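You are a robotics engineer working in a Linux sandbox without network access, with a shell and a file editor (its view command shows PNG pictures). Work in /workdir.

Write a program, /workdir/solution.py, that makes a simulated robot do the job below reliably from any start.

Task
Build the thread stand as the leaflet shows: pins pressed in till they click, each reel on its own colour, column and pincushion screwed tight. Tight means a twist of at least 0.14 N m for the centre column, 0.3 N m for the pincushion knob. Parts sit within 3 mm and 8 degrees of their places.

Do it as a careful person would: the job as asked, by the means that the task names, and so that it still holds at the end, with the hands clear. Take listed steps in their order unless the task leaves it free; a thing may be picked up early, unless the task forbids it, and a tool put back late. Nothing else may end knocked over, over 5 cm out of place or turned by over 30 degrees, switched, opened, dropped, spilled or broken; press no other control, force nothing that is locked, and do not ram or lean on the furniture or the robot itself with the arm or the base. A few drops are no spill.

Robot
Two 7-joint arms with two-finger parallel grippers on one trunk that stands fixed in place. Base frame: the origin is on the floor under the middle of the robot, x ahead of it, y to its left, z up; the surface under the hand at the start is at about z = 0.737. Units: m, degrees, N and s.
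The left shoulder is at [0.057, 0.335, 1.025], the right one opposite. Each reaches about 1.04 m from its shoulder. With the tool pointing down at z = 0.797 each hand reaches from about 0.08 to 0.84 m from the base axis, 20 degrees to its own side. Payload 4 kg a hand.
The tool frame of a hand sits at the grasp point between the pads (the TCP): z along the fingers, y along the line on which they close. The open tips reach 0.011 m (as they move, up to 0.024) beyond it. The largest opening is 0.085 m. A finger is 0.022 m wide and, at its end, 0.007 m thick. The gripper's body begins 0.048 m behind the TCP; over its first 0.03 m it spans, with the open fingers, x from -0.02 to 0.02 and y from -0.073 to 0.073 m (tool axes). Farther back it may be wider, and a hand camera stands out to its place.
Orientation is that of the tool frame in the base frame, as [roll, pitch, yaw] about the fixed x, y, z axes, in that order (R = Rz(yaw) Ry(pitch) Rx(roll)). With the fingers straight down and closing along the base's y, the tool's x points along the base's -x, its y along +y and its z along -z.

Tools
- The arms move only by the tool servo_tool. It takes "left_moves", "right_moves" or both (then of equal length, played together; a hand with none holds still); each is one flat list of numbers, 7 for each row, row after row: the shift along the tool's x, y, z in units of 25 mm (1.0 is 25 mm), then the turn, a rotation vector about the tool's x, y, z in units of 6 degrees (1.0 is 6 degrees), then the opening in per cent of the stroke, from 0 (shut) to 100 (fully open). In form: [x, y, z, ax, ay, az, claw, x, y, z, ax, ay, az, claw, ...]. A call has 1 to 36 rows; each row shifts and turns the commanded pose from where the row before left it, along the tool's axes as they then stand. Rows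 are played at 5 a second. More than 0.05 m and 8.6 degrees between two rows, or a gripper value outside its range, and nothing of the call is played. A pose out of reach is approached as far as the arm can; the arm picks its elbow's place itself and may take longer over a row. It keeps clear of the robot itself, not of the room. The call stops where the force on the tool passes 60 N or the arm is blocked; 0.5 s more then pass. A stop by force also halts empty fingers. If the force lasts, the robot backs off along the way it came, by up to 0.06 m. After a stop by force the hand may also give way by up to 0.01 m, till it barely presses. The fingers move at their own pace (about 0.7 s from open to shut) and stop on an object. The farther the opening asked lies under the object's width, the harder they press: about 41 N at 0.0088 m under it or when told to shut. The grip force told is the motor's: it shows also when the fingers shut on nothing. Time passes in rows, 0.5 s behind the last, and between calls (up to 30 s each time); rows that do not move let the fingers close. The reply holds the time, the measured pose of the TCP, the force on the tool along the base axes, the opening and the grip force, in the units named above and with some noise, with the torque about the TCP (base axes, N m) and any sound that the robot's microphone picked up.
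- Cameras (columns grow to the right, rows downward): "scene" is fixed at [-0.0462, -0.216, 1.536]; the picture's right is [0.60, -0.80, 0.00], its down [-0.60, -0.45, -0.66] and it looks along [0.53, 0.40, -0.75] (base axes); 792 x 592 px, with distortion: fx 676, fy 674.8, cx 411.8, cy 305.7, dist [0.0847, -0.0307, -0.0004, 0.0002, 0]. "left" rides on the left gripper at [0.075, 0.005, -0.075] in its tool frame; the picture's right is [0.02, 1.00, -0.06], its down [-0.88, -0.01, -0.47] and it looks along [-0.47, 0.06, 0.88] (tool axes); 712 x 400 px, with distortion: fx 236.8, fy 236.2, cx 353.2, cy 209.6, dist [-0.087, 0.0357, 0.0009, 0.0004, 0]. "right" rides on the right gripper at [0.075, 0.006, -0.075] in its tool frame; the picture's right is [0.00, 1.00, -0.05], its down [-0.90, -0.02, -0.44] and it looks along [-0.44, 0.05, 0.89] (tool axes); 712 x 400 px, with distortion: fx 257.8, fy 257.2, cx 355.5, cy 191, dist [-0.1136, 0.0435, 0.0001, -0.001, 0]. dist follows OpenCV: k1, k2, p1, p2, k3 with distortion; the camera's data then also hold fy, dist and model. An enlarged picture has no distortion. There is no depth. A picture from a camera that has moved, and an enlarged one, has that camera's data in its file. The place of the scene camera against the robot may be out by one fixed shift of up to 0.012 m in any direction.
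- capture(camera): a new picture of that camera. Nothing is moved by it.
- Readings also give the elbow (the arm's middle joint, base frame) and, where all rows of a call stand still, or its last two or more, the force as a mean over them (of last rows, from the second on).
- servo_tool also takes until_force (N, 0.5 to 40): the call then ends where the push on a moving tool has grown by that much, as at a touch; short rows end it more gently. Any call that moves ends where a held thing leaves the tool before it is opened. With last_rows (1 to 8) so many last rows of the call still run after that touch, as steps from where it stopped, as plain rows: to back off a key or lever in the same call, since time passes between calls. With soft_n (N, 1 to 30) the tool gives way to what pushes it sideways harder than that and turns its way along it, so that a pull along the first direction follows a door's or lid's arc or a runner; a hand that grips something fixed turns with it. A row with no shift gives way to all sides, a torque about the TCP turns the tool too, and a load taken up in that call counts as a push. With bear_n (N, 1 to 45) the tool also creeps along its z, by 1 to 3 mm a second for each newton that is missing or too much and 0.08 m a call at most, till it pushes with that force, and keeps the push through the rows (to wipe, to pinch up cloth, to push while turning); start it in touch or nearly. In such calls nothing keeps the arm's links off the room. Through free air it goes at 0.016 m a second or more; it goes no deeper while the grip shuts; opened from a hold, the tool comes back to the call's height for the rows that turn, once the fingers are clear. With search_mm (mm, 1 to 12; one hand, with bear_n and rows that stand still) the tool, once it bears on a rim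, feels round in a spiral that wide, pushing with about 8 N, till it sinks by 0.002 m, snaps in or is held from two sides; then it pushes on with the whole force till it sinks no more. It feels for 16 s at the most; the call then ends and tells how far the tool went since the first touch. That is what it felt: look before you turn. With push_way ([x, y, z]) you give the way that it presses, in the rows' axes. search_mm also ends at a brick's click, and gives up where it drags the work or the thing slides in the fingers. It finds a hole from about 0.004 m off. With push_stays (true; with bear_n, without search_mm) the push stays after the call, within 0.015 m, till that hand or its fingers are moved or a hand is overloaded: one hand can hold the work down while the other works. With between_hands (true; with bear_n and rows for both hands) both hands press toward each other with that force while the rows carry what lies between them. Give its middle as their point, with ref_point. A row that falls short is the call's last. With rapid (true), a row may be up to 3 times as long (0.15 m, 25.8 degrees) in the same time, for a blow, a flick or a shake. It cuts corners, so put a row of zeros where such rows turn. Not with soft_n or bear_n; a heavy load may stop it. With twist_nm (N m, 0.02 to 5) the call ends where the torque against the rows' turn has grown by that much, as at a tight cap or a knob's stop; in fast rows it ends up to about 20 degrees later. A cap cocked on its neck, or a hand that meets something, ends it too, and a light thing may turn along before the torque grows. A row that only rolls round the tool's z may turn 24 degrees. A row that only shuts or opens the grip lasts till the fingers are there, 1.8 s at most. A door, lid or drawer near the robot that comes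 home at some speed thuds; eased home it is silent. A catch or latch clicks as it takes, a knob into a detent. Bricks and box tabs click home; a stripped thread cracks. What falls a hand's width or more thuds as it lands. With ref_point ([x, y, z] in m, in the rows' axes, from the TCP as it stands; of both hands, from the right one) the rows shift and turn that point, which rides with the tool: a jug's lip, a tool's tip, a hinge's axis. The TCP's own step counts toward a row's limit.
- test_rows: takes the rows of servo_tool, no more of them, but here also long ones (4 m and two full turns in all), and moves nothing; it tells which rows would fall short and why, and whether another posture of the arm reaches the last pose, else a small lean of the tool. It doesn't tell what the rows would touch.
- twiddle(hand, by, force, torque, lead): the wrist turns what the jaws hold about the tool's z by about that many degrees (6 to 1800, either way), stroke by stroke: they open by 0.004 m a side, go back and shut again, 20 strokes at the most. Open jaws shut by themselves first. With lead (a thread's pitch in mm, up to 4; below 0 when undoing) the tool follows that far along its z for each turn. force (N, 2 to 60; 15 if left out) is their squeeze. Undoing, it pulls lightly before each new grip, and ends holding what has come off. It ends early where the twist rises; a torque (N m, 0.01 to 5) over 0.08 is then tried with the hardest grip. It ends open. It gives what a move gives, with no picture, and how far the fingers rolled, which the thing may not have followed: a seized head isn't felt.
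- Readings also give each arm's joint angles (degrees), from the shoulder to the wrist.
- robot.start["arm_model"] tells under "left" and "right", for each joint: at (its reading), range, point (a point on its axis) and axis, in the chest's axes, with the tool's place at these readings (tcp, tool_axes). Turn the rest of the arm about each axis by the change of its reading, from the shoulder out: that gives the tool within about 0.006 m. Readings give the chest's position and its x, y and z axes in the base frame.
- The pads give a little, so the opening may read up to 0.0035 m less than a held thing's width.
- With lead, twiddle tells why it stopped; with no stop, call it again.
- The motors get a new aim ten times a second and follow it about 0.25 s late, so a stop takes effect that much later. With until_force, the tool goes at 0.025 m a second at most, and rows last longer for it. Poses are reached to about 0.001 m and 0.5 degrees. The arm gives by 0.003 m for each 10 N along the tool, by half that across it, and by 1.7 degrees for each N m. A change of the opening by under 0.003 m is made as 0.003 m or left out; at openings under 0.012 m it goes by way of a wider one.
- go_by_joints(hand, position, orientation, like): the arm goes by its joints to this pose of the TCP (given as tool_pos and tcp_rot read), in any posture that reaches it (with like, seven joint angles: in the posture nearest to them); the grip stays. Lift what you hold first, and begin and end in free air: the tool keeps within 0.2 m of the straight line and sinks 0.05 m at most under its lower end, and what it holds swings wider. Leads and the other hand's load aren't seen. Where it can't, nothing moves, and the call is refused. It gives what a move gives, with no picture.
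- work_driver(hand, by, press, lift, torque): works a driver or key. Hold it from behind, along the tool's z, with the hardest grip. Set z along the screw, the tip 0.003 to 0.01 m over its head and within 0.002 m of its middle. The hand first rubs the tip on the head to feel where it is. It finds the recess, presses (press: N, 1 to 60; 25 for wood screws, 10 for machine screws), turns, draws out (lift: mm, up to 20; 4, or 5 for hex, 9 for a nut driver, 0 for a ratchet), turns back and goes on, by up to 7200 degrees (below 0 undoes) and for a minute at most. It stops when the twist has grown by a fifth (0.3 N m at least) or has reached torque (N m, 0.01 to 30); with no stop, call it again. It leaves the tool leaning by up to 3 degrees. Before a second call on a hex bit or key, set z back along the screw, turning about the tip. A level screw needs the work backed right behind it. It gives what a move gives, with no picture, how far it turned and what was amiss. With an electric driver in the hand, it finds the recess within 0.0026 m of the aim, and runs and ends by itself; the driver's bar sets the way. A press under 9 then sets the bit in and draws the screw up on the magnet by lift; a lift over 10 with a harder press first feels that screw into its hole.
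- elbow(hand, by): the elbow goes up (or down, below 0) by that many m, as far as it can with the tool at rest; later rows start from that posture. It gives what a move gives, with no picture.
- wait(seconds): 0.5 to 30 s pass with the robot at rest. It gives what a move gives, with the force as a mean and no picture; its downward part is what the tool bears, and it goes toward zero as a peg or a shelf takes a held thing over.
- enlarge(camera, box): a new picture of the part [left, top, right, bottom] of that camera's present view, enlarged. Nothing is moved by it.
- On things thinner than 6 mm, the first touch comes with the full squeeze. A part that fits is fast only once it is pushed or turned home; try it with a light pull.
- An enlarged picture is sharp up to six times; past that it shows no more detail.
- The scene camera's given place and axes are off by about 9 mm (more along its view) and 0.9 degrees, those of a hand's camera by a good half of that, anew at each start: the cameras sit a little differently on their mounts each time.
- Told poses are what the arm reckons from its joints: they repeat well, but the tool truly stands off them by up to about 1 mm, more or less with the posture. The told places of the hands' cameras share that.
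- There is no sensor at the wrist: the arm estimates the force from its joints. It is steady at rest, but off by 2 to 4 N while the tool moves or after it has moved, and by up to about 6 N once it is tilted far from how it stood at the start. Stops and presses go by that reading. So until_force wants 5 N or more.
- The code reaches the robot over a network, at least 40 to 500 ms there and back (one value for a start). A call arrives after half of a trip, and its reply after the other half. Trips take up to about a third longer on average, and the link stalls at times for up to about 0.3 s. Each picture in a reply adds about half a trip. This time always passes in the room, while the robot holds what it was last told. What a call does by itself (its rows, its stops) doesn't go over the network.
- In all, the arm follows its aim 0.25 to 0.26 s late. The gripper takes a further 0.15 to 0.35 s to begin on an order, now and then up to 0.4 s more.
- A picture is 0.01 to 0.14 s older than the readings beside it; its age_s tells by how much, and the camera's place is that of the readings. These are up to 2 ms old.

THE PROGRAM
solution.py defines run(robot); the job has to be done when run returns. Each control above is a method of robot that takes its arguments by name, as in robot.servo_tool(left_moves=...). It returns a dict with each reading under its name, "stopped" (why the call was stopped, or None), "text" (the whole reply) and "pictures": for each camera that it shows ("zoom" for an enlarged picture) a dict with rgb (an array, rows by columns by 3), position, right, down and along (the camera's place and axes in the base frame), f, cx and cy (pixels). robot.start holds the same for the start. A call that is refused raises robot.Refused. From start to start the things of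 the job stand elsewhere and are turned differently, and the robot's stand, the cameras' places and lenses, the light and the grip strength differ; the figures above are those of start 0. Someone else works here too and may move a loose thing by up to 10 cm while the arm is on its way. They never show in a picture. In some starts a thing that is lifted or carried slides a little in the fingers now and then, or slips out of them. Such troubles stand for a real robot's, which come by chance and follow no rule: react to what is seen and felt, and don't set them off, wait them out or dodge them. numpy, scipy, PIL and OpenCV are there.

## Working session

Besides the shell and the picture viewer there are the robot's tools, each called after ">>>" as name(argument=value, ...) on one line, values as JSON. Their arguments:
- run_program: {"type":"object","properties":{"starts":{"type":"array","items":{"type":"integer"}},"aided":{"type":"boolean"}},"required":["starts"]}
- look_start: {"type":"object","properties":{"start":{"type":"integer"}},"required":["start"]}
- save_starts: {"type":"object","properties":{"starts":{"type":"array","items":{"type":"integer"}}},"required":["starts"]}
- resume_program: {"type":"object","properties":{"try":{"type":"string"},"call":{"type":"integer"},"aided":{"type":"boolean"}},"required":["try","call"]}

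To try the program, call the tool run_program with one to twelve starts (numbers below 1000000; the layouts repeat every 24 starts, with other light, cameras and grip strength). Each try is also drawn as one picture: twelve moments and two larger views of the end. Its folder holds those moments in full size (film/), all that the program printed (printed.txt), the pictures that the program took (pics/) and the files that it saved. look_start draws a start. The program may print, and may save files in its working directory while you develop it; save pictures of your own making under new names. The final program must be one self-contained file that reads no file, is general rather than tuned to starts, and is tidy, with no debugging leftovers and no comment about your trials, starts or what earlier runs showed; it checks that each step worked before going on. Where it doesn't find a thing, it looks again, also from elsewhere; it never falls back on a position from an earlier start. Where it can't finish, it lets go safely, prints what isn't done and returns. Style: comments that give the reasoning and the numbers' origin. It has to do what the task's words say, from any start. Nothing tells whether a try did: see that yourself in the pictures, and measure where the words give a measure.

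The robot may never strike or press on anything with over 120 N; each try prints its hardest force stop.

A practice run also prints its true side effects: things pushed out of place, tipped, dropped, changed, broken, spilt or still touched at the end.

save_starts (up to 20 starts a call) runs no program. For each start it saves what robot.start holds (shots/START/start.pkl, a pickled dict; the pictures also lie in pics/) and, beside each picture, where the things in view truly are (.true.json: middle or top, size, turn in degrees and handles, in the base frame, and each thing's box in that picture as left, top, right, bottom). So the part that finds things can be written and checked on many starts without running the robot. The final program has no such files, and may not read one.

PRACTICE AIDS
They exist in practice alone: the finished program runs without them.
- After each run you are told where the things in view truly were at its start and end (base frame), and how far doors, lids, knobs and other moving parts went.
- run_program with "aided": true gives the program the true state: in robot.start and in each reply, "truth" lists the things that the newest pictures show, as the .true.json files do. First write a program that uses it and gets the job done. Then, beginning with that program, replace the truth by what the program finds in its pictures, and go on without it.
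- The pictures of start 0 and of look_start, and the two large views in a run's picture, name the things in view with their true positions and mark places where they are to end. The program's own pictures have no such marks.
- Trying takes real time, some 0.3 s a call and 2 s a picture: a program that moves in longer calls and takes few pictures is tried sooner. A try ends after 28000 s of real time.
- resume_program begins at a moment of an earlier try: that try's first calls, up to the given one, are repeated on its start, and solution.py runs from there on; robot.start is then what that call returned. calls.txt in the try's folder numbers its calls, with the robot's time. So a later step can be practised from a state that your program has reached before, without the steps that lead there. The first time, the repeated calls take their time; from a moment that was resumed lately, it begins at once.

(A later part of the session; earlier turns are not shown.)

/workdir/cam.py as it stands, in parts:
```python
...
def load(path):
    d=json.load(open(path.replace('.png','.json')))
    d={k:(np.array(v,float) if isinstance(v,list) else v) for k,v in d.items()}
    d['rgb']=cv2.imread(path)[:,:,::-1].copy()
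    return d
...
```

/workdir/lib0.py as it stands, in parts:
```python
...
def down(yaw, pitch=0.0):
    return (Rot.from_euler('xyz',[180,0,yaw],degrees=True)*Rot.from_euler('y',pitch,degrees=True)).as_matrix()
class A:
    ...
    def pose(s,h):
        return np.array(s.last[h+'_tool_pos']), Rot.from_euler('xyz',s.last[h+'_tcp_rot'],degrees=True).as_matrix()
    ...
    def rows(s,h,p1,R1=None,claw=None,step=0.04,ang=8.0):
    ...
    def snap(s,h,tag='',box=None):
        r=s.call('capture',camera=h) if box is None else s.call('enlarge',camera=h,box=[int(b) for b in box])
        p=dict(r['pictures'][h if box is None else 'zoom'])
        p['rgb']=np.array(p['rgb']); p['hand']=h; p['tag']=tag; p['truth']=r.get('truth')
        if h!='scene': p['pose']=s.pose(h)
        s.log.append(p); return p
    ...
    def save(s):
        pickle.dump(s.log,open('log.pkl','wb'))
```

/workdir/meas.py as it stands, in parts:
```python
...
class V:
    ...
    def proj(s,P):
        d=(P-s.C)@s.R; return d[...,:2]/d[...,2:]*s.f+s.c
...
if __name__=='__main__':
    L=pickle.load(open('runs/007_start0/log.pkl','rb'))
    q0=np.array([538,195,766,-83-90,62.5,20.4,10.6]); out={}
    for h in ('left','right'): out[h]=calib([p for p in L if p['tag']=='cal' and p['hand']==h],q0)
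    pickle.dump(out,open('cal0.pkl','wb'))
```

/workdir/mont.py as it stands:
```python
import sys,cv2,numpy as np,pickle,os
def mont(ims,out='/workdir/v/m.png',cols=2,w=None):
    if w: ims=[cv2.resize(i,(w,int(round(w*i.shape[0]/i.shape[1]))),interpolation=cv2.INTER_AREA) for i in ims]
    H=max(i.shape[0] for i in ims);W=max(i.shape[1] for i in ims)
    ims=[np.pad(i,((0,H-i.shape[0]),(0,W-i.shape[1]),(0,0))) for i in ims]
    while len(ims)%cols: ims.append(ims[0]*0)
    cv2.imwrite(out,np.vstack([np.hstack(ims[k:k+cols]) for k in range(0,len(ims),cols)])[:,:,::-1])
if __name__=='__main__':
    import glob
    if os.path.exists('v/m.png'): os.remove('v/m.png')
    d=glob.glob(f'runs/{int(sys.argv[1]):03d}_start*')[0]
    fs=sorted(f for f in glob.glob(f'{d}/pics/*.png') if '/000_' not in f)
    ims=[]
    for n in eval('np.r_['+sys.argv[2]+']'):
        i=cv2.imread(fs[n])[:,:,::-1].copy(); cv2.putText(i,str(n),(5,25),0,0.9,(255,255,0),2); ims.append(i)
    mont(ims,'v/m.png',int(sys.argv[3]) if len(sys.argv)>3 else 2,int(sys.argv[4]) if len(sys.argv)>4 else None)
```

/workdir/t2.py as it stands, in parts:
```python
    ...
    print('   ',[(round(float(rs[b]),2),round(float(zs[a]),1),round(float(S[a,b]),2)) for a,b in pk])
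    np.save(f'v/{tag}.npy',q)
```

```bash
cd /workdir; cat > t3.py <<'E'
from meas import *
L=pickle.load(open('runs/007_start0/log.pkl','rb')); X=pickle.load(open('cal0.pkl','rb'))
ims=[]
for k,tag,w,h,res in ((29,'column',20,140,.16),(26,'cushion',28,70,.08)):
    v=V(L[k],X['right']); v.c=v.c-.5; q=np.load(f'v/{tag}.npy'); o=np.r_[q[:2],745.8]*1e-3
    d=v.C-o; e=np.cross([0,0,1],d); e/=np.linalg.norm(e); print(d)
    y,z=np.meshgrid(np.arange(-w,w,res),np.arange(h-10,-15,-res))
    u=v.proj(o+(y[...,None]*e+z[...,None]*[0,0,1])*1e-3).astype(np.float32); im=cv2.remap(v.p['rgb'],u[...,0],u[...,1],cv2.INTER_CUBIC)
    for zz in range(0,h,10):
        r=int((h-10-zz*.984)/res); cv2.line(im,(0,r),(25,r),(0,255,255)); cv2.putText(im,str(zz),(0,r-2),0,.4,(255,255,0))
    for yy in range(-25,26,5):
        c=int((yy*.984+w)/res); cv2.line(im,(c,0),(c,15),(0,255,255))
    ims.append(im)
for k in (21,23):
    v=V(L[k],X['right']); v.c=v.c-.5; q=np.load('v/tier.npy')
    for zz in (767.5,):
        y,x=np.meshgrid(np.arange(52,-52,-.24),np.arange(52,-52,-.24)); u=v.proj(np.stack([q[0]+x,q[1]+y,x*0+zz],-1)*1e-3).astype(np.float32); ims.append(cv2.remap(v.p['rgb'],u[...,0],u[...,1],cv2.INTER_CUBIC))
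ims[2:]=[np.vstack(ims[2:])]
H=max(i.shape[0] for i in ims); cv2.imwrite('v/m.png',np.hstack([np.pad(i,((0,H-i.shape[0]),(0,0),(0,0))) for i in ims])[:,:,::-1])
def tri(obs):
    A=0;b=0
    for k,u in obs:
        v=V(L[k],X['right']); d=v.R@np.r_[(np.array(u)*712/480-v.c)/v.f,1]; d/=np.linalg.norm(d); M=np.eye(3)-np.outer(d,d); A=A+M; b=b+M@v.C
    p=np.linalg.solve(A,b)*1e3; print(p,np.hypot(*(p[:2]-q[:2]))/.984,(p[2]-745.8)/.984,np.degrees(np.arctan2(*(p[:2]-q[:2])[::-1]))%72)
tri([(21,(737.5-480,839.5-804)),(23,(1697.5-1440,866-804))]);tri([(21,(638-480,892.5-804)),(23,(1598-1440,909-804))]);tri([(21,(813-480,919.5-804)),(23,(1773-1440,929.5-804))])
E
python3 t3.py
```

```text
[-0.168  0.033  0.251]
[-0.182  0.038  0.232]
[ 534.561 -166.748  767.795] 36.88401620210045 22.352549320462053 17.156518196774982
[ 546.664 -207.579  767.877] 37.2315449976312 22.43620025442429 16.61148731665247
[ 569.332 -142.287  768.095] 36.77426490469149 22.657602079877325 17.33133808119878
```

View /workdir/v/m.png

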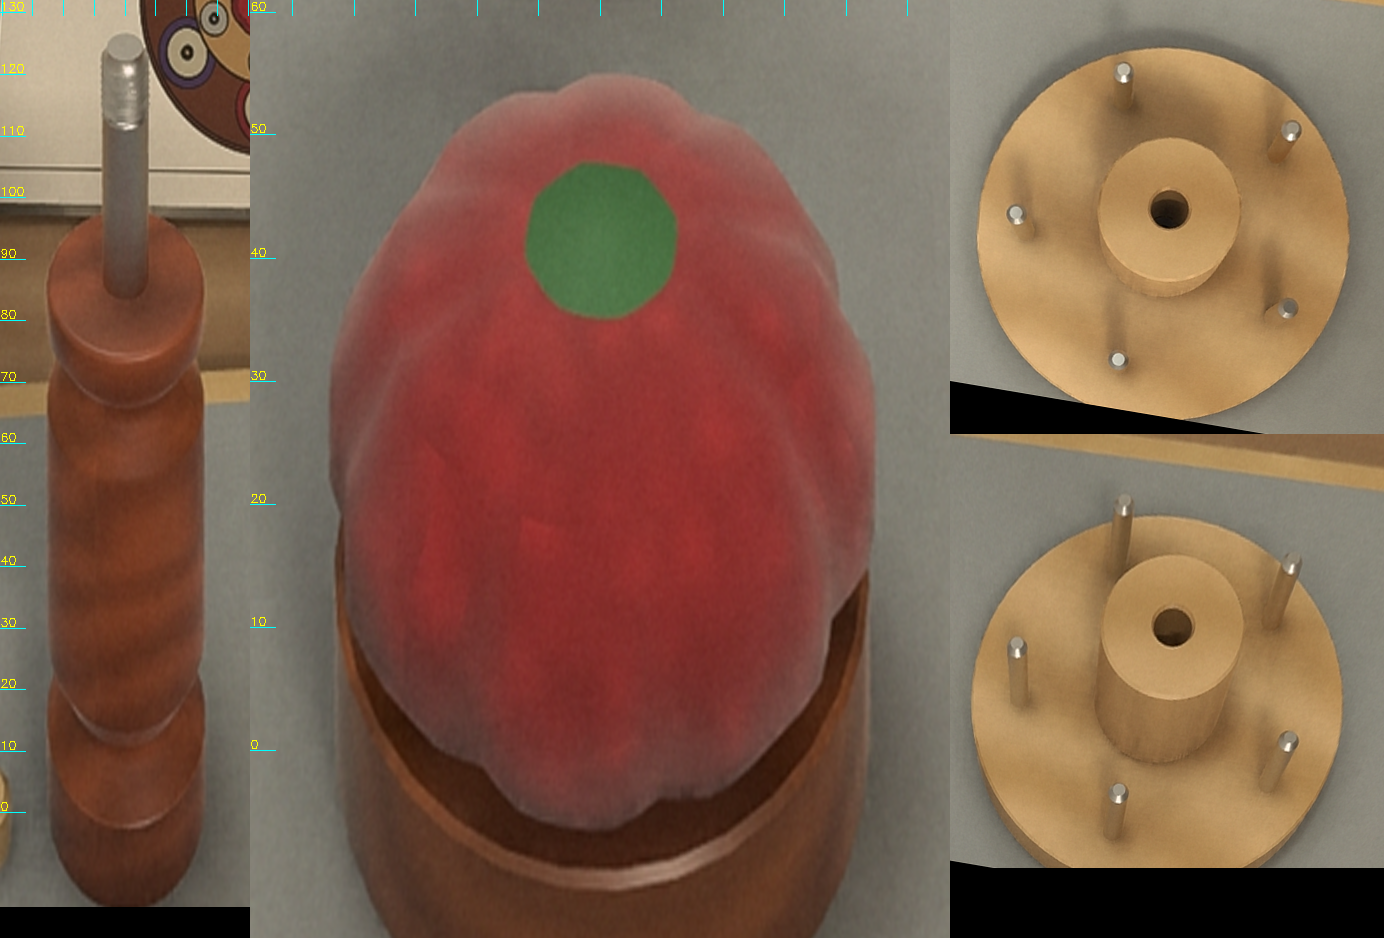

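```bash
cd /workdir; cat > lib1.py <<'E'
class B(A):
    def __init__(s,robot):
        A.__init__(s,robot); s.cmd={h:s.pose(h) for h in ('left','right')}
    def call(s,name,**k):
        return getattr(s.r,name)(**k)
    def show(s,h,tag):
        r=s.last
        ex=[l for l in r['text'].split('\n') if not l.startswith(('left_','right_','chest','time')) and 'joints allow' not in l]
        print(tag,r['time'],*[r[h+'_'+x] for x in ('tool_pos','tcp_rot','wrist_force','torque','finger_gap','grasp_force')],r['stopped'] or '',*ex,[k for k in r if not k.startswith(('left_','right_','chest','time','text','stopped','pictures','truth','left joints','right joints'))] or '')
    def go(s,h,p1,R1=None,claw=None,step=0.045,tag=None,ang=8.4,**k):
        p0,R0=s.cmd[h]; p1=np.array(p1,float)
        if R1 is None: R1=R0
        if claw is not None: s.claw[h]=claw
        rv=Rot.from_matrix(R0.T@R1).as_rotvec()
        n=int(max(1,np.ceil(np.linalg.norm(p1-p0)/step),np.ceil(np.degrees(np.linalg.norm(rv))/ang)))
        out=[];R=R0
        for i in range(n):
            out+=list(R.T@(p1-p0)/n/0.025)+list(np.degrees(rv)/n/6)+[s.claw[h]]
            R=R@Rot.from_rotvec(rv/n).as_matrix()
        s.cmd[h]=(p1,R1)
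        s.last=r=s.r.servo_tool(**{h+'_moves':[round(float(x),6) for x in out]},**k)
        if r['stopped'] or 'bear_n' in k: s.cmd[h]=s.pose(h)
        if tag or r['stopped'] or 'reach' in r['text']: s.show(h,tag)
    def rel(s,h,d,**k): s.go(h,s.cmd[h][0]+d,**k)
    def exact(s,h,p,R=None):
        s.go(h,p,R)
        for i in range(4):
            s.last=s.r.wait(seconds=0.5); e=np.array(p)-s.pose(h)[0]; print('   err',np.round(e*1e3,1),end='')
            if np.hypot(*e[:2])<0.00021: break
            s.rel(h,e*[1,1,0])
        print()
    def raw(s,h,rows,tag,**k):
        s.last=s.r.servo_tool(**{h+'_moves':[float(x) for r in rows for x in r]},**k); s.claw[h]=rows[-1][-1]; s.cmd[h]=s.pose(h); s.show(h,tag)
    def held(s,h,half=70): s.snap(h,'held',[335-half*1.78,270-half,335+half*1.78,270+half])
E
cat lib0.py lib1.py > solution.py; cat >> solution.py <<'E'
def run(robot):
    a=B(robot); Z=0.7458; S=0.984e-3
    b=np.array([0.5377,0.1954,Z+24*S]); up=np.array([0,0,1.])
    a.go('right',[0.4,-0.4,1.02],down(120))
    h='left'; c=np.array([0.6064,-0.0091,Z+82*S])
    a.go(h,c+up*0.09,down(220),60); a.exact(h,c+up*0.07); a.held(h); a.exact(h,c); a.rel(h,0*up,claw=0,tag='shut'); a.held(h,110)
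    a.rel(h,up*0.07,tag='lift'); a.go(h,b+up*0.13,down(330)); a.go(h,b+up*0.13,down(450)); a.exact(h,b+up*(82+15)*S); a.held(h,110)
    a.rel(h,-up*0.015,step=0.001,until_force=6,tag='touch')
    a.rel(h,0*up,tag='still')
    a.raw(h,[[0]*7]*5,'bear',bear_n=10); a.held(h,110)
    for i in range(3):
        a.raw(h,[[0,0,0,0,0,1.25,0]]*12,'turn',bear_n=10,twist_nm=0.15)
    a.held(h,110)
    for i in range(2):
        a.last=robot.twiddle(hand=h,by=1080,lead=1.25,torque=0.2); a.show(h,'twiddle'); a.held(h,110)
    a.save()
E
```

```text
(no output)
```

>>> run_program(starts=[0])

```text
start 0: the program ran to its end; ended at 158 s after 48 calls; force stops 0; side effects: the hand isn't clear of stand column; picture: runs/008_start0/film.png
truly, at the start (base frame, m): thread stand base middle [0.538, 0.195, 0.764], turned -83.0 degrees; red cotton reel middle [0.402, 0.451, 0.768], turned 144.0 degrees; orange cotton reel middle [0.489, 0.404, 0.768], turned 115.0 degrees; yellow cotton reel middle [0.501, 0.625, 0.768], turned 83.0 degrees; green cotton reel middle [0.43, 0.375, 0.768], turned 128.0 degrees; blue cotton reel middle [0.516, 0.511, 0.768], turned -165.0 degrees; purple cotton reel middle [0.616, 0.558, 0.768], turned -11.0 degrees; wound bobbin middle [0.388, 0.243, 0.752], turned 49.0 degrees; wound bobbin middle [0.371, -0.151, 0.752], turned 22.0 degrees; wound bobbin middle [0.369, 0.106, 0.752], turned -87.0 degrees; wound bobbin middle [0.475, -0.112, 0.752], turned 75.0 degrees; wound bobbin middle [0.347, -0.095, 0.752], turned -36.0 degrees; bobbin tier middle [0.569, -0.179, 0.76], turned 107.0 degrees; spool pin middle [0.624, 0.362, 0.776], turned 114.0 degrees; spool pin middle [0.627, 0.394, 0.776], turned -19.0 degrees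; spool pin middle [0.657, 0.443, 0.776], turned 81.0 degrees
truly, at the end (base frame, m): thread stand base middle [0.538, 0.195, 0.764], turned -83.0 degrees; red cotton reel middle [0.402, 0.451, 0.768], turned 144.0 degrees; orange cotton reel middle [0.489, 0.404, 0.768], turned 115.0 degrees; yellow cotton reel middle [0.501, 0.625, 0.768], turned 83.0 degrees; green cotton reel middle [0.43, 0.375, 0.768], turned 128.0 degrees; blue cotton reel middle [0.516, 0.511, 0.768], turned -165.0 degrees; purple cotton reel middle [0.616, 0.558, 0.768], turned -11.0 degrees; wound bobbin middle [0.388, 0.243, 0.752], turned 49.0 degrees; wound bobbin middle [0.371, -0.151, 0.752], turned 22.0 degrees; wound bobbin middle [0.369, 0.106, 0.752], turned -87.0 degrees; wound bobbin middle [0.475, -0.112, 0.752], turned 75.0 degrees; wound bobbin middle [0.347, -0.095, 0.752], turned -36.0 degrees; bobbin tier middle [0.569, -0.179, 0.76], turned 107.0 degrees; spool pin middle [0.624, 0.362, 0.776], turned 114.0 degrees; spool pin middle [0.628, 0.394, 0.776], turned -19.0 degrees; spool pin middle [0.657, 0.443, 0.776], turned 81.0 degrees
   err [-0.3  0.2 -0.1]   err [-0.3  0.2 -0.1]   err [ 0.  -0.7 -0.2]   err [ 0.6  0.7 -0.1]
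   err [-0.2 -0.1 -0.1]   err [-0.2 -0.1 -0. ]   err [ 0.5  0.3 -0.2]   err [-0.3 -0.4 -0. ]
shut 26.1 [0.6065, -0.0098, 0.8272] [-179.9, 0.2, -140.0] [0.8, -1.3, -0.6] [0.35, 0.12, -0.05] 0.0252 41.2  
lift 27.4 [0.6061, -0.0096, 0.8967] [-179.9, 0.1, -140.0] [-0.1, -0.6, -1.8] [0.13, 0.02, -0.05] 0.0252 40.9  
   err [-0.4 -0.1  0.2]   err [-0.4 -0.1  0.1]   err [ 0.6  0.7 -0. ]   err [-0.1 -0.8 -0. ]
touch 46.7 [0.5374, 0.1958, 0.8555] [180.0, 0.0, 90.0] [0.4, -0.1, 1.8] [0.22, 0.15, -0.02] 0.0252 41.5 stopped in row 13 (left hand): the force on the tool changed by as much as was asked; the commanded pose now lies on the row's line, as far along as the tool got stopped in row 13 (left hand): the force on the tool changed by as much as was asked; the commanded pose now lies on the row's line, as far along as the tool got 
still 47.5 [0.5375, 0.1958, 0.8555] [180.0, -0.1, 90.0] [-1.0, 1.2, 2.0] [0.18, 0.13, -0.03] 0.0252 41.1  
bear 49.2 [0.5375, 0.1958, 0.8555] [180.0, -0.1, 90.0] [-3.3, 1.7, 9.3] [0.24, 0.19, -0.04] 0.0252 41.1  
turn 50.9 [0.5378, 0.1957, 0.8555] [180.0, 0.0, 69.3] [-0.6, -0.8, 0.7] [0.35, -0.01, 0.06] 0.0252 40.9 stopped in row 5 (left hand): the torque grew by the amount asked; the commanded pose is now the measured one stopped in row 5 (left hand): the torque grew by the amount asked; the commanded pose is now the measured one 
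turn 53.9 [0.5385, 0.1944, 0.855] [-180.0, -0.1, -20.6] [-1.3, -2.5, 9.8] [0.39, 0.13, 0.14] 0.0252 40.3  
turn 56.9 [0.5375, 0.1937, 0.8545] [179.9, -0.1, -110.5] [-3.1, -1.7, 9.7] [0.35, 0.23, 0.07] 0.0252 40.5  
twiddle 118.3 [0.5378, 0.1948, 0.8526] [-179.9, 0.0, 139.1] [0.6, -1.1, -0.1] [0.36, 0.19, -0.1] 0.0381 0.1  fingers rolled: 830.0 strokes: 6 ['fingers rolled', 'strokes']
twiddle 157.4 [0.5372, 0.1946, 0.8519] [-179.9, 0.4, -74.1] [0.4, -1.4, -0.1] [0.21, 0.14, -0.02] 0.0381 0.0 the twist at the wrist rose to the torque asked for fingers rolled: 270.0 strokes: 4 stopped: the twist at the wrist rose to the torque asked for ['fingers rolled', 'strokes']
```

```bash
cd /workdir; d=$(ls -d runs/* | tail -1); echo $d; head -8 $d/printed.txt | sed 's/  */ /g'; python3 mont.py 8 1:7 3 600
```

```text
runs/008_start0
 err [-0.3 0.2 -0.1] err [-0.3 0.2 -0.1] err [ 0. -0.7 -0.2] err [ 0.6 0.7 -0.1]
 err [-0.2 -0.1 -0.1] err [-0.2 -0.1 -0. ] err [ 0.5 0.3 -0.2] err [-0.3 -0.4 -0. ]
shut 26.1 [0.6065, -0.0098, 0.8272] [-179.9, 0.2, -140.0] [0.8, -1.3, -0.6] [0.35, 0.12, -0.05] 0.0252 41.2 
lift 27.4 [0.6061, -0.0096, 0.8967] [-179.9, 0.1, -140.0] [-0.1, -0.6, -1.8] [0.13, 0.02, -0.05] 0.0252 40.9 
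 err [-0.4 -0.1 0.2] err [-0.4 -0.1 0.1] err [ 0.6 0.7 -0. ] err [-0.1 -0.8 -0. ]
touch 46.7 [0.5374, 0.1958, 0.8555] [180.0, 0.0, 90.0] [0.4, -0.1, 1.8] [0.22, 0.15, -0.02] 0.0252 41.5 stopped in row 13 (left hand): the force on the tool changed by as much as was asked; the commanded pose now lies on the row's line, as far along as the tool got stopped in row 13 (left hand): the force on the tool changed by as much as was asked; the commanded pose now lies on the row's line, as far along as the tool got 
still 47.5 [0.5375, 0.1958, 0.8555] [180.0, -0.1, 90.0] [-1.0, 1.2, 2.0] [0.18, 0.13, -0.03] 0.0252 41.1 
bear 49.2 [0.5375, 0.1958, 0.8555] [180.0, -0.1, 90.0] [-3.3, 1.7, 9.3] [0.24, 0.19, -0.04] 0.0252 41.1 
```

View /workdir/v/m.png

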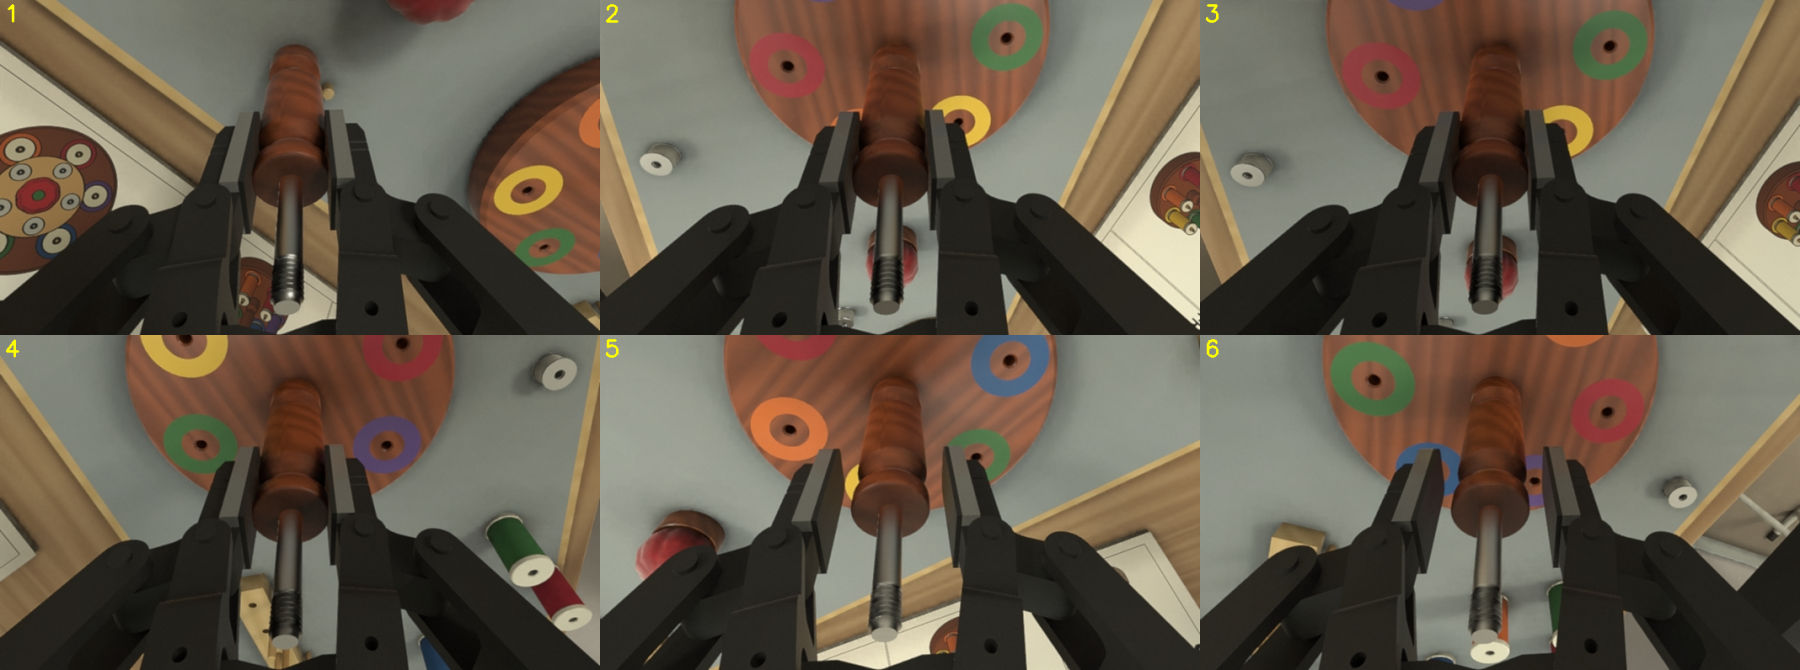

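```bash
cd /workdir; cat lib0.py lib1.py > solution.py; cat >> solution.py <<'E'
def run(robot):
    a=B(robot); h='left'
    a.raw(h,[[0]*7],'shut')
    for i in range(14):
        a.raw(h,[[0,0,0,0,0,0.25,0]]*2,'turn')
    a.held(h,110)
    for i in range(10):
        a.raw(h,[[0,0,0,0,0,0.25,0]]*6,'turn',bear_n=25)
    a.held(h,110)
E
```

```text
(no output)
```

>>> resume_program(try="runs/008_start0", call=47, aided=true)

```text
start 0: the program ran to its end; ended at 193 s after 27 calls; force stops 0; side effects: stand column is still touched; picture: runs/009_start0/film.png
truly, at the start (base frame, m): thread stand base middle [0.538, 0.195, 0.764], turned -83.0 degrees; red cotton reel middle [0.402, 0.451, 0.768], turned 144.0 degrees; orange cotton reel middle [0.489, 0.404, 0.768], turned 115.0 degrees; yellow cotton reel middle [0.501, 0.625, 0.768], turned 83.0 degrees; green cotton reel middle [0.43, 0.375, 0.768], turned 128.0 degrees; blue cotton reel middle [0.516, 0.511, 0.768], turned -165.0 degrees; purple cotton reel middle [0.616, 0.558, 0.768], turned -11.0 degrees; wound bobbin middle [0.388, 0.243, 0.752], turned 49.0 degrees; wound bobbin middle [0.371, -0.151, 0.752], turned 22.0 degrees; wound bobbin middle [0.369, 0.106, 0.752], turned -87.0 degrees; wound bobbin middle [0.475, -0.112, 0.752], turned 75.0 degrees; wound bobbin middle [0.347, -0.095, 0.752], turned -36.0 degrees; bobbin tier middle [0.569, -0.179, 0.76], turned 107.0 degrees; spool pin middle [0.624, 0.362, 0.776], turned 114.0 degrees; spool pin middle [0.627, 0.394, 0.776], turned -19.0 degrees; spool pin middle [0.657, 0.443, 0.776], turned 81.0 degrees
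truly, at the end (base frame, m): thread stand base middle [0.538, 0.195, 0.764], turned -88.0 degrees; red cotton reel middle [0.403, 0.451, 0.768], turned 144.0 degrees; orange cotton reel middle [0.489, 0.404, 0.768], turned 115.0 degrees; yellow cotton reel middle [0.501, 0.625, 0.768], turned 83.0 degrees; green cotton reel middle [0.431, 0.375, 0.768], turned 128.0 degrees; blue cotton reel middle [0.517, 0.511, 0.768], turned -165.0 degrees; purple cotton reel middle [0.616, 0.558, 0.768], turned -11.0 degrees; wound bobbin middle [0.389, 0.243, 0.752], turned 49.0 degrees; wound bobbin middle [0.371, -0.151, 0.752], turned 22.0 degrees; wound bobbin middle [0.369, 0.106, 0.752], turned -87.0 degrees; wound bobbin middle [0.475, -0.112, 0.752], turned 75.0 degrees; wound bobbin middle [0.347, -0.095, 0.752], turned -36.0 degrees; bobbin tier middle [0.569, -0.179, 0.76], turned 107.0 degrees; spool pin middle [0.624, 0.362, 0.776], turned 114.0 degrees; spool pin middle [0.628, 0.394, 0.776], turned -19.0 degrees; spool pin middle [0.658, 0.443, 0.776], turned 81.0 degrees
, 0.07, 0.11] 0.0252 40.8  
turn 160.9 [0.5374, 0.1945, 0.8518] [-179.9, 0.4, -79.7] [-0.6, -1.9, -0.1] [0.2, -0.1, 0.17] 0.0252 40.3  
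turn 162.0 [0.5374, 0.1947, 0.8518] [-179.9, 0.3, -81.8] [0.3, -0.7, 0.7] [-0.05, 0.07, 0.74] 0.0252 40.7  
turn 163.0 [0.5374, 0.1948, 0.8518] [-179.9, 0.3, -85.0] [0.7, -2.0, -0.1] [0.31, 0.28, 0.87] 0.0252 40.9  
turn 164.1 [0.5374, 0.1949, 0.8518] [-180.0, 0.2, -87.5] [1.3, -1.3, -0.7] [0.26, 0.24, 0.74] 0.0252 40.5  
turn 165.1 [0.5376, 0.1953, 0.8518] [-179.9, 0.2, -90.5] [-0.8, -1.2, 0.7] [0.15, -0.17, 0.71] 0.0257 40.9  
turn 166.2 [0.5376, 0.1952, 0.8518] [-180.0, 0.3, -93.8] [0.2, -0.8, -0.5] [0.14, 0.19, 0.6] 0.0257 41.3  
turn 167.4 [0.5376, 0.195, 0.8518] [-180.0, 0.2, -96.7] [0.2, -0.9, -1.3] [0.09, 0.12, 0.63] 0.0257 40.8  
turn 168.4 [0.5376, 0.1952, 0.8518] [-180.0, 0.3, -99.9] [0.4, -1.3, -0.6] [0.26, 0.2, 0.68] 0.0252 40.1  
turn 169.4 [0.5377, 0.1954, 0.8518] [-180.0, 0.3, -102.6] [0.6, -1.9, -1.0] [0.39, 0.25, 0.81] 0.0252 40.8  
turn 170.5 [0.5376, 0.1952, 0.8518] [-180.0, 0.3, -105.8] [-0.8, -0.8, 0.9] [0.22, -0.06, 0.9] 0.0252 40.4  
turn 171.5 [0.5376, 0.1953, 0.8518] [180.0, 0.3, -109.0] [0.0, -0.5, 0.0] [0.07, 0.17, 0.84] 0.0252 40.2  
turn 172.8 [0.5377, 0.1955, 0.8518] [-179.9, 0.3, -111.7] [2.1, 0.1, 0.5] [0.2, 0.06, 0.83] 0.0257 40.8  
turn 173.9 [0.5374, 0.195, 0.8518] [180.0, 0.4, -114.7] [0.9, -0.2, -0.3] [0.15, 0.0, 0.86] 0.0257 41.0  
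turn 176.0 [0.5371, 0.1939, 0.851] [179.8, 0.6, -124.2] [-8.2, 0.1, 25.2] [0.48, 0.22, 0.64] 0.0252 40.8  
turn 177.8 [0.5366, 0.1937, 0.8503] [179.8, 0.5, -132.9] [-7.4, 0.7, 25.4] [0.3, 0.4, 0.72] 0.0257 41.2  
turn 179.7 [0.5366, 0.1939, 0.8493] [179.8, 0.5, -142.0] [-8.6, 1.7, 24.1] [0.32, 0.25, 0.7] 0.0252 40.6  
turn 181.5 [0.5366, 0.1942, 0.8484] [179.8, 0.6, -151.0] [-8.3, 1.1, 22.6] [0.41, 0.07, 0.78] 0.0257 41.0  
turn 183.4 [0.5369, 0.1945, 0.8477] [179.7, 0.4, -160.0] [-9.6, 0.9, 25.7] [0.3, -0.02, 0.72] 0.0252 40.7  
turn 185.2 [0.5373, 0.1944, 0.8471] [179.7, 0.5, -169.0] [-6.4, 2.2, 24.1] [0.12, 0.2, 0.73] 0.0257 40.5  
turn 187.0 [0.5382, 0.1946, 0.8462] [179.7, 0.5, -177.9] [-6.9, 2.9, 24.7] [-0.06, -0.02, 0.7] 0.0252 40.6  
turn 188.9 [0.5389, 0.1944, 0.8453] [179.8, 0.5, 173.2] [-4.3, 2.4, 22.6] [0.04, 0.02, 0.63] 0.0257 40.8  
turn 190.7 [0.5394, 0.1943, 0.8447] [179.8, 0.8, 164.1] [-3.7, 1.6, 23.6] [0.05, 0.04, 0.63] 0.0252 40.4  
turn 192.6 [0.5398, 0.1936, 0.8442] [179.7, 0.7, 155.0] [-3.4, 2.1, 24.0] [-0.12, 0.1, 0.78] 0.0257 41.0
```

```bash
cd /workdir; d=$(ls -d runs/* | tail -1); echo $d; head -6 $d/printed.txt | sed 's/  */ /g'
```

```text
runs/009_start0
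shut 158.8 [0.5374, 0.1945, 0.8519] [-179.9, 0.4, -74.0] [0.4, -1.3, -0.2] [0.21, 0.14, 0.03] 0.0252 40.5 
turn 159.9 [0.5374, 0.1945, 0.8518] [-179.9, 0.4, -76.6] [-0.4, -1.5, 0.0] [0.12, 0.07, 0.11] 0.0252 40.8 
turn 160.9 [0.5374, 0.1945, 0.8518] [-179.9, 0.4, -79.7] [-0.6, -1.9, -0.1] [0.2, -0.1, 0.17] 0.0252 40.3 
turn 162.0 [0.5374, 0.1947, 0.8518] [-179.9, 0.3, -81.8] [0.3, -0.7, 0.7] [-0.05, 0.07, 0.74] 0.0252 40.7 
turn 163.0 [0.5374, 0.1948, 0.8518] [-179.9, 0.3, -85.0] [0.7, -2.0, -0.1] [0.31, 0.28, 0.87] 0.0252 40.9 
turn 164.1 [0.5374, 0.1949, 0.8518] [-180.0, 0.2, -87.5] [1.3, -1.3, -0.7] [0.26, 0.24, 0.74] 0.0252 40.5 
```

```bash
cd /workdir; sed -i "s/,r\['stopped'\] or '',\*ex/,*[e[:150] for e in ex]/" lib1.py; cat lib0.py lib1.py > solution.py; cat >> solution.py <<'E'
def run(robot):
    a=B(robot); h='left'; Z=0.7458; S=0.984e-3; t0=time.time()
    b=np.array([0.5377,0.1953,Z+24*S]); up=np.array([0,0,1.]); dr=lambda d:np.array([np.cos(np.radians(d)),np.sin(np.radians(d)),0])
    a.rel(h,up*0.1); 
    c=np.array([0.62387,0.36254,Z+58*S]); a.go(h,c+up*0.15,down(260),25); a.go(h,c+up*0.035); a.go(h,c,step=0.01,tag='at')
    a.rel(h,0*up,claw=0,tag='shut'); a.held(h,50); a.rel(h,up*0.15)
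    t=b+dr(-172.4)*64*S+up*58*S; a.go(h,t+up*0.12,down(188)); a.go(h,t+up*0.004,tag='over'); a.held(h,50)
    a.rel(h,-up*0.025,step=0.002,until_force=6,tag='touch'); 
    for i in range(3):
        a.rel(h,-up*0.012,step=0.001,until_force=12,tag='push'); 
    a.held(h,50); a.rel(h,up*0.002,claw=25,tag='open'); a.rel(h,up*0.04); a.held(h,50); a.rel(h,up*0.08); print('real',time.time()-t0)
    c=np.array([0.402,0.451,Z+42*S]); a.go(h,c+up*0.12,claw=55); a.go(h,c+up*0.04); a.held(h,70); a.go(h,c,step=0.01,tag='at'); a.rel(h,0*up,claw=25,tag='shut'); a.held(h,70); a.rel(h,up*0.12)
    t=b+dr(-172.4)*64*S+up*42*S; a.go(h,t+up*0.1); a.go(h,t+up*0.056,tag='over'); a.held(h,70); a.rel(h,-up*0.062,step=0.004,until_force=6,tag='touch'); a.rel(h,0*up,claw=50,tag='open'); a.rel(h,up*0.05); a.held(h,70); a.rel(h,up*0.12)
    print('real',time.time()-t0)
    a.go('right',[0.25,-0.55,1.02],down(100))
    c=np.array([0.5689,-0.1785,Z+33*S]); a.go(h,c*[.9,.8,1]+up*0.18,down(197),claw=55); a.go(h,c+up*0.04); a.go(h,c,step=0.01,tag='at'); a.rel(h,0*up,claw=0,tag='shut'); a.held(h,110); a.rel(h,up*0.04); a.go(h,c*[.9,.8,1]+up*0.2)
    t=b+up*(33+87)*S; a.go(h,t+up*0.07,down(187.6)); a.go(h,t+up*0.042,tag='over'); a.held(h,110); a.rel(h,-up*0.05,step=0.004,until_force=6,tag='touch'); a.rel(h,0*up,claw=55,tag='open'); a.rel(h,up*0.05); a.held(h,110)
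    print('real',time.time()-t0)
    c=np.array([0.36863,0.10674,Z+0.025]); a.go(h,c+up*0.17,claw=40); a.go(h,c+up*0.02); a.go(h,c-up*0.01,step=0.002,until_force=6,tag='mat'); a.rel(h,0*up,tag='mat'); a.rel(h,up*0.002); a.rel(h,0*up,claw=15,tag='shut'); c=a.pose(h)[0]; a.held(h,50); a.rel(h,up*0.18)
    t=b+up*((87+8)*S+c[2]-Z)+dr(187.6)*37*S; a.go(h,t+up*0.05); a.go(h,t+up*0.018,tag='over'); a.held(h,50); a.rel(h,-up*0.025,step=0.003,until_force=6,tag='touch'); a.rel(h,0*up,claw=35,tag='open'); a.rel(h,up*0.05); a.held(h,110)
    print('real',time.time()-t0)
    c=np.array([0.52548,0.00153,Z+0.026]); a.go(h,c+up*0.19,down(300),claw=75); a.go(h,c+up*0.05); a.go(h,c,step=0.01,tag='at'); a.rel(h,0*up,claw=0,tag='shut'); a.held(h,90); a.rel(h,up*0.19)
    t=b+up*((87+28)*S+0.026); a.go(h,t+up*0.04,down(460)); a.go(h,t+up*0.013,tag='over'); a.held(h,110); a.rel(h,-up*0.02,step=0.002,until_force=6,tag='touch')
    print('real',time.time()-t0)
    a.save()
E
```

```text
(no output)
```

>>> resume_program(try="runs/008_start0", call=47, aided=true)

```text
start 0: the program ran to its end; ended at 270 s after 74 calls; force stops 0; side effects: stand tier is still touched; picture: runs/010_start0/film.png
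truly, at the start (base frame, m): thread stand base middle [0.538, 0.195, 0.764], turned -83.0 degrees; red cotton reel middle [0.402, 0.451, 0.768], turned 144.0 degrees; orange cotton reel middle [0.489, 0.404, 0.768], turned 115.0 degrees; yellow cotton reel middle [0.501, 0.625, 0.768], turned 83.0 degrees; green cotton reel middle [0.43, 0.375, 0.768], turned 128.0 degrees; blue cotton reel middle [0.516, 0.511, 0.768], turned -165.0 degrees; purple cotton reel middle [0.616, 0.558, 0.768], turned -11.0 degrees; wound bobbin middle [0.388, 0.243, 0.752], turned 49.0 degrees; wound bobbin middle [0.371, -0.151, 0.752], turned 22.0 degrees; wound bobbin middle [0.369, 0.106, 0.752], turned -87.0 degrees; wound bobbin middle [0.475, -0.112, 0.752], turned 75.0 degrees; wound bobbin middle [0.347, -0.095, 0.752], turned -36.0 degrees; bobbin tier middle [0.569, -0.179, 0.76], turned 107.0 degrees; spool pin middle [0.624, 0.362, 0.776], turned 114.0 degrees; spool pin middle [0.627, 0.394, 0.776], turned -19.0 degrees; spool pin middle [0.657, 0.443, 0.776], turned 81.0 degrees
truly, at the end (base frame, m): thread stand base middle [0.538, 0.195, 0.764], turned -84.0 degrees; red cotton reel middle [0.476, 0.187, 0.791], turned 144.0 degrees; orange cotton reel middle [0.489, 0.404, 0.768], turned 115.0 degrees; yellow cotton reel middle [0.501, 0.625, 0.768], turned 83.0 degrees; green cotton reel middle [0.43, 0.375, 0.768], turned 128.0 degrees; blue cotton reel middle [0.516, 0.511, 0.768], turned -165.0 degrees; purple cotton reel middle [0.616, 0.558, 0.768], turned -11.0 degrees; wound bobbin middle [0.388, 0.243, 0.752], turned 49.0 degrees; wound bobbin middle [0.372, -0.153, 0.752], turned 22.0 degrees; wound bobbin middle [0.322, -0.155, 0.752], turned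 72.0 degrees; wound bobbin middle [0.475, -0.112, 0.752], turned 75.0 degrees; wound bobbin middle [0.347, -0.095, 0.752], turned -36.0 degrees; bobbin tier middle [0.534, 0.152, 0.904], turned -47.0 degrees; spool pin middle [0.625, 0.364, 0.776], turned 126.0 degrees; spool pin middle [0.628, 0.394, 0.776], turned -19.0 degrees; spool pin middle [0.657, 0.443, 0.776], turned 81.0 degrees
by as much as was asked; the commanded pose now lies on the row's line, as far along as t 
open 204.3 [0.4755, 0.1869, 0.8097] [-179.8, 0.0, -106.3] [0.1, -2.4, -0.9] [0.53, 0.06, -0.04] 0.0423 0.1 
real 65.80213761329651
at 215.4 [0.5697, -0.1782, 0.7781] [-179.9, -0.2, -162.8] [0.0, -2.6, 0.8] [0.33, 0.03, -0.11] 0.0473 0.0 
shut 217.2 [0.57, -0.1784, 0.7784] [-179.9, -0.2, -162.8] [-0.4, -2.2, 0.0] [0.3, -0.14, -0.19] 0.0332 40.7 
over 224.3 [0.5378, 0.1953, 0.9287] [179.9, -0.2, -172.1] [-0.6, -0.9, -1.2] [0.21, -0.17, 0.1] 0.0332 40.0 
touch 227.7 [0.5384, 0.1955, 0.8855] [179.8, -0.3, -172.0] [-0.2, -0.2, 1.7] [0.11, 0.05, -0.07] 0.0332 39.9 stopped in row 13 (left hand): the force on the tool changed by as much as was asked; the commanded pose now lies on the row's line, as far along as t 
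open 229.0 [0.5377, 0.1946, 0.8858] [179.8, -0.3, -172.0] [1.1, -0.2, 0.3] [0.01, 0.22, -0.09] 0.0473 0.1 
real 93.11018300056458
mat 236.9 [0.3679, 0.1066, 0.7691] [-179.7, -0.1, -172.0] [-0.4, -0.5, 0.4] [0.15, 0.0, 0.12] 0.0343 0.0 stopped in row 14 (left hand): the force on the tool changed by as much as was asked; the commanded pose now lies on the row's line, as far along as t 
mat 237.9 [0.3678, 0.1069, 0.7691] [-179.7, -0.1, -172.0] [-0.5, -0.3, -0.1] [0.17, 0.01, 0.13] 0.0343 0.2 
shut 240.2 [0.3682, 0.1066, 0.7712] [179.9, -0.3, -172.0] [-0.6, -0.4, -1.0] [0.05, -0.01, 0.02] 0.0204 29.8 
over 245.8 [0.5025, 0.1895, 0.9065] [179.8, -0.3, -172.0] [-0.2, -0.2, -0.7] [0.07, 0.1, -0.1] 0.0204 29.6 
touch 248.2 [0.5012, 0.1897, 0.8936] [179.8, -0.3, -172.0] [0.5, 0.0, 2.0] [0.14, 0.27, 0.03] 0.0204 29.7 stopped in row 7 (left hand): the force on the tool changed by as much as was asked; the commanded pose now lies on the row's line, as far along as th 
open 249.4 [0.5013, 0.1897, 0.8934] [179.8, -0.4, -172.0] [1.2, -0.1, 0.5] [0.13, 0.3, 0.02] 0.0296 0.1 
real 124.9666039943695
at 257.4 [0.5257, 0.001, 0.7723] [180.0, -0.2, -60.1] [1.3, -1.5, 0.3] [0.43, 0.27, -0.14] 0.0636 0.0 
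shut 259.0 [0.5242, -0.0013, 0.7779] [179.8, -0.4, -60.3] [-3.2, -1.8, 8.7] [0.36, 0.23, 0.14] 0.0048 37.8 
over 267.9 [0.539, 0.1958, 0.9226] [179.8, 0.2, 99.5] [0.5, -0.8, 2.1] [0.13, 0.15, -0.12] 0.0048 37.5 
touch 269.4 [0.5388, 0.1961, 0.9226] [179.9, 0.1, 99.6] [0.6, -1.1, -0.5] [0.29, 0.05, 0.0] 0.0048 37.7 stopped in row 3 (left hand): the force on the tool changed by as much as was asked; the commanded pose now lies on the row's line, as far along as th 
real 156.891108751297
```

```bash
cd /workdir; d=$(ls -d runs/* | tail -1); echo $d; head -16 $d/printed.txt | sed 's/  */ /g'; tail -1 $d/calls.txt; python3 mont.py 10 0:16 4 480
```

```text
runs/010_start0
at 163.6 [0.6241, 0.3626, 0.8022] [179.8, 0.1, -100.1] [0.6, -2.5, 1.5] [0.47, -0.09, 0.04] 0.0216 0.1 
shut 165.0 [0.6241, 0.3626, 0.8024] [179.8, 0.1, -100.1] [0.6, -2.2, 1.6] [0.44, -0.12, 0.04] 0.006 38.8 
None 168.4 [0.6106, 0.3486, 0.9508] [-179.8, -0.1, -106.1] [1.5, -0.2, -0.2] [0.01, 0.32, 0.01] 0.0 32.7 stopped in row 1 (left hand): the held thing left the tool; the commanded pose is now the measured one 
over 171.0 [0.4752, 0.1878, 0.8312] [-179.8, 0.0, -106.2] [0.7, -1.0, -0.2] [0.21, 0.08, 0.12] 0.0 33.0 
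touch 174.4 [0.4748, 0.1878, 0.8067] [-179.8, 0.0, -106.2] [0.6, -0.9, 0.3] [0.2, 0.25, 0.01] 0.0 32.8 
push 177.7 [0.4746, 0.1868, 0.7951] [-179.8, 0.0, -106.2] [0.8, -1.6, 0.1] [0.31, 0.13, 0.07] 0.0 32.4 
push 180.2 [0.4746, 0.1865, 0.7933] [-179.9, 0.0, -106.2] [-1.5, -1.2, 0.9] [0.42, -0.1, 0.1] 0.0 32.6 stopped in row 9 (left hand): the force on the tool changed by as much as was asked; the commanded pose now lies on the row's line, as far along as th 
push 182.3 [0.475, 0.1865, 0.7933] [-179.8, 0.0, -106.3] [-1.0, -1.4, 1.7] [0.36, -0.14, 0.03] 0.0 32.9 stopped in row 8 (left hand): the force on the tool changed by as much as was asked; the commanded pose now lies on the row's line, as far along as th 
open 183.9 [0.4748, 0.187, 0.7953] [-179.8, 0.1, -106.3] [-1.1, -2.1, -0.1] [0.41, 0.04, -0.04] 0.0207 0.0 
real 43.68760633468628
at 192.8 [0.4019, 0.4511, 0.7871] [-179.7, 0.0, -106.3] [-0.6, -0.4, 0.7] [0.03, -0.07, -0.04] 0.0467 0.1 
shut 194.4 [0.402, 0.451, 0.7861] [-179.7, 0.0, -106.3] [-0.1, -1.0, 0.3] [0.19, -0.03, -0.05] 0.0292 30.4 
over 198.8 [0.4756, 0.1869, 0.8656] [-179.7, 0.0, -106.3] [1.5, -0.4, -0.6] [0.02, 0.26, 0.01] 0.0292 30.0 
touch 203.0 [0.4754, 0.1869, 0.8097] [-179.7, 0.0, -106.3] [-0.2, -2.3, -0.2] [0.51, 0.08, -0.03] 0.0292 29.6 stopped in row 16 (left hand): the force on the tool changed by as much as was asked; the commanded pose now lies on the row's line, as far along as t 
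open 204.3 [0.4755, 0.1869, 0.8097] [-179.8, 0.0, -106.3] [0.1, -2.4, -0.9] [0.53, 0.06, -0.04] 0.0423 0.1 
real 65.80213761329651
121 269.4 s servo_tool
```

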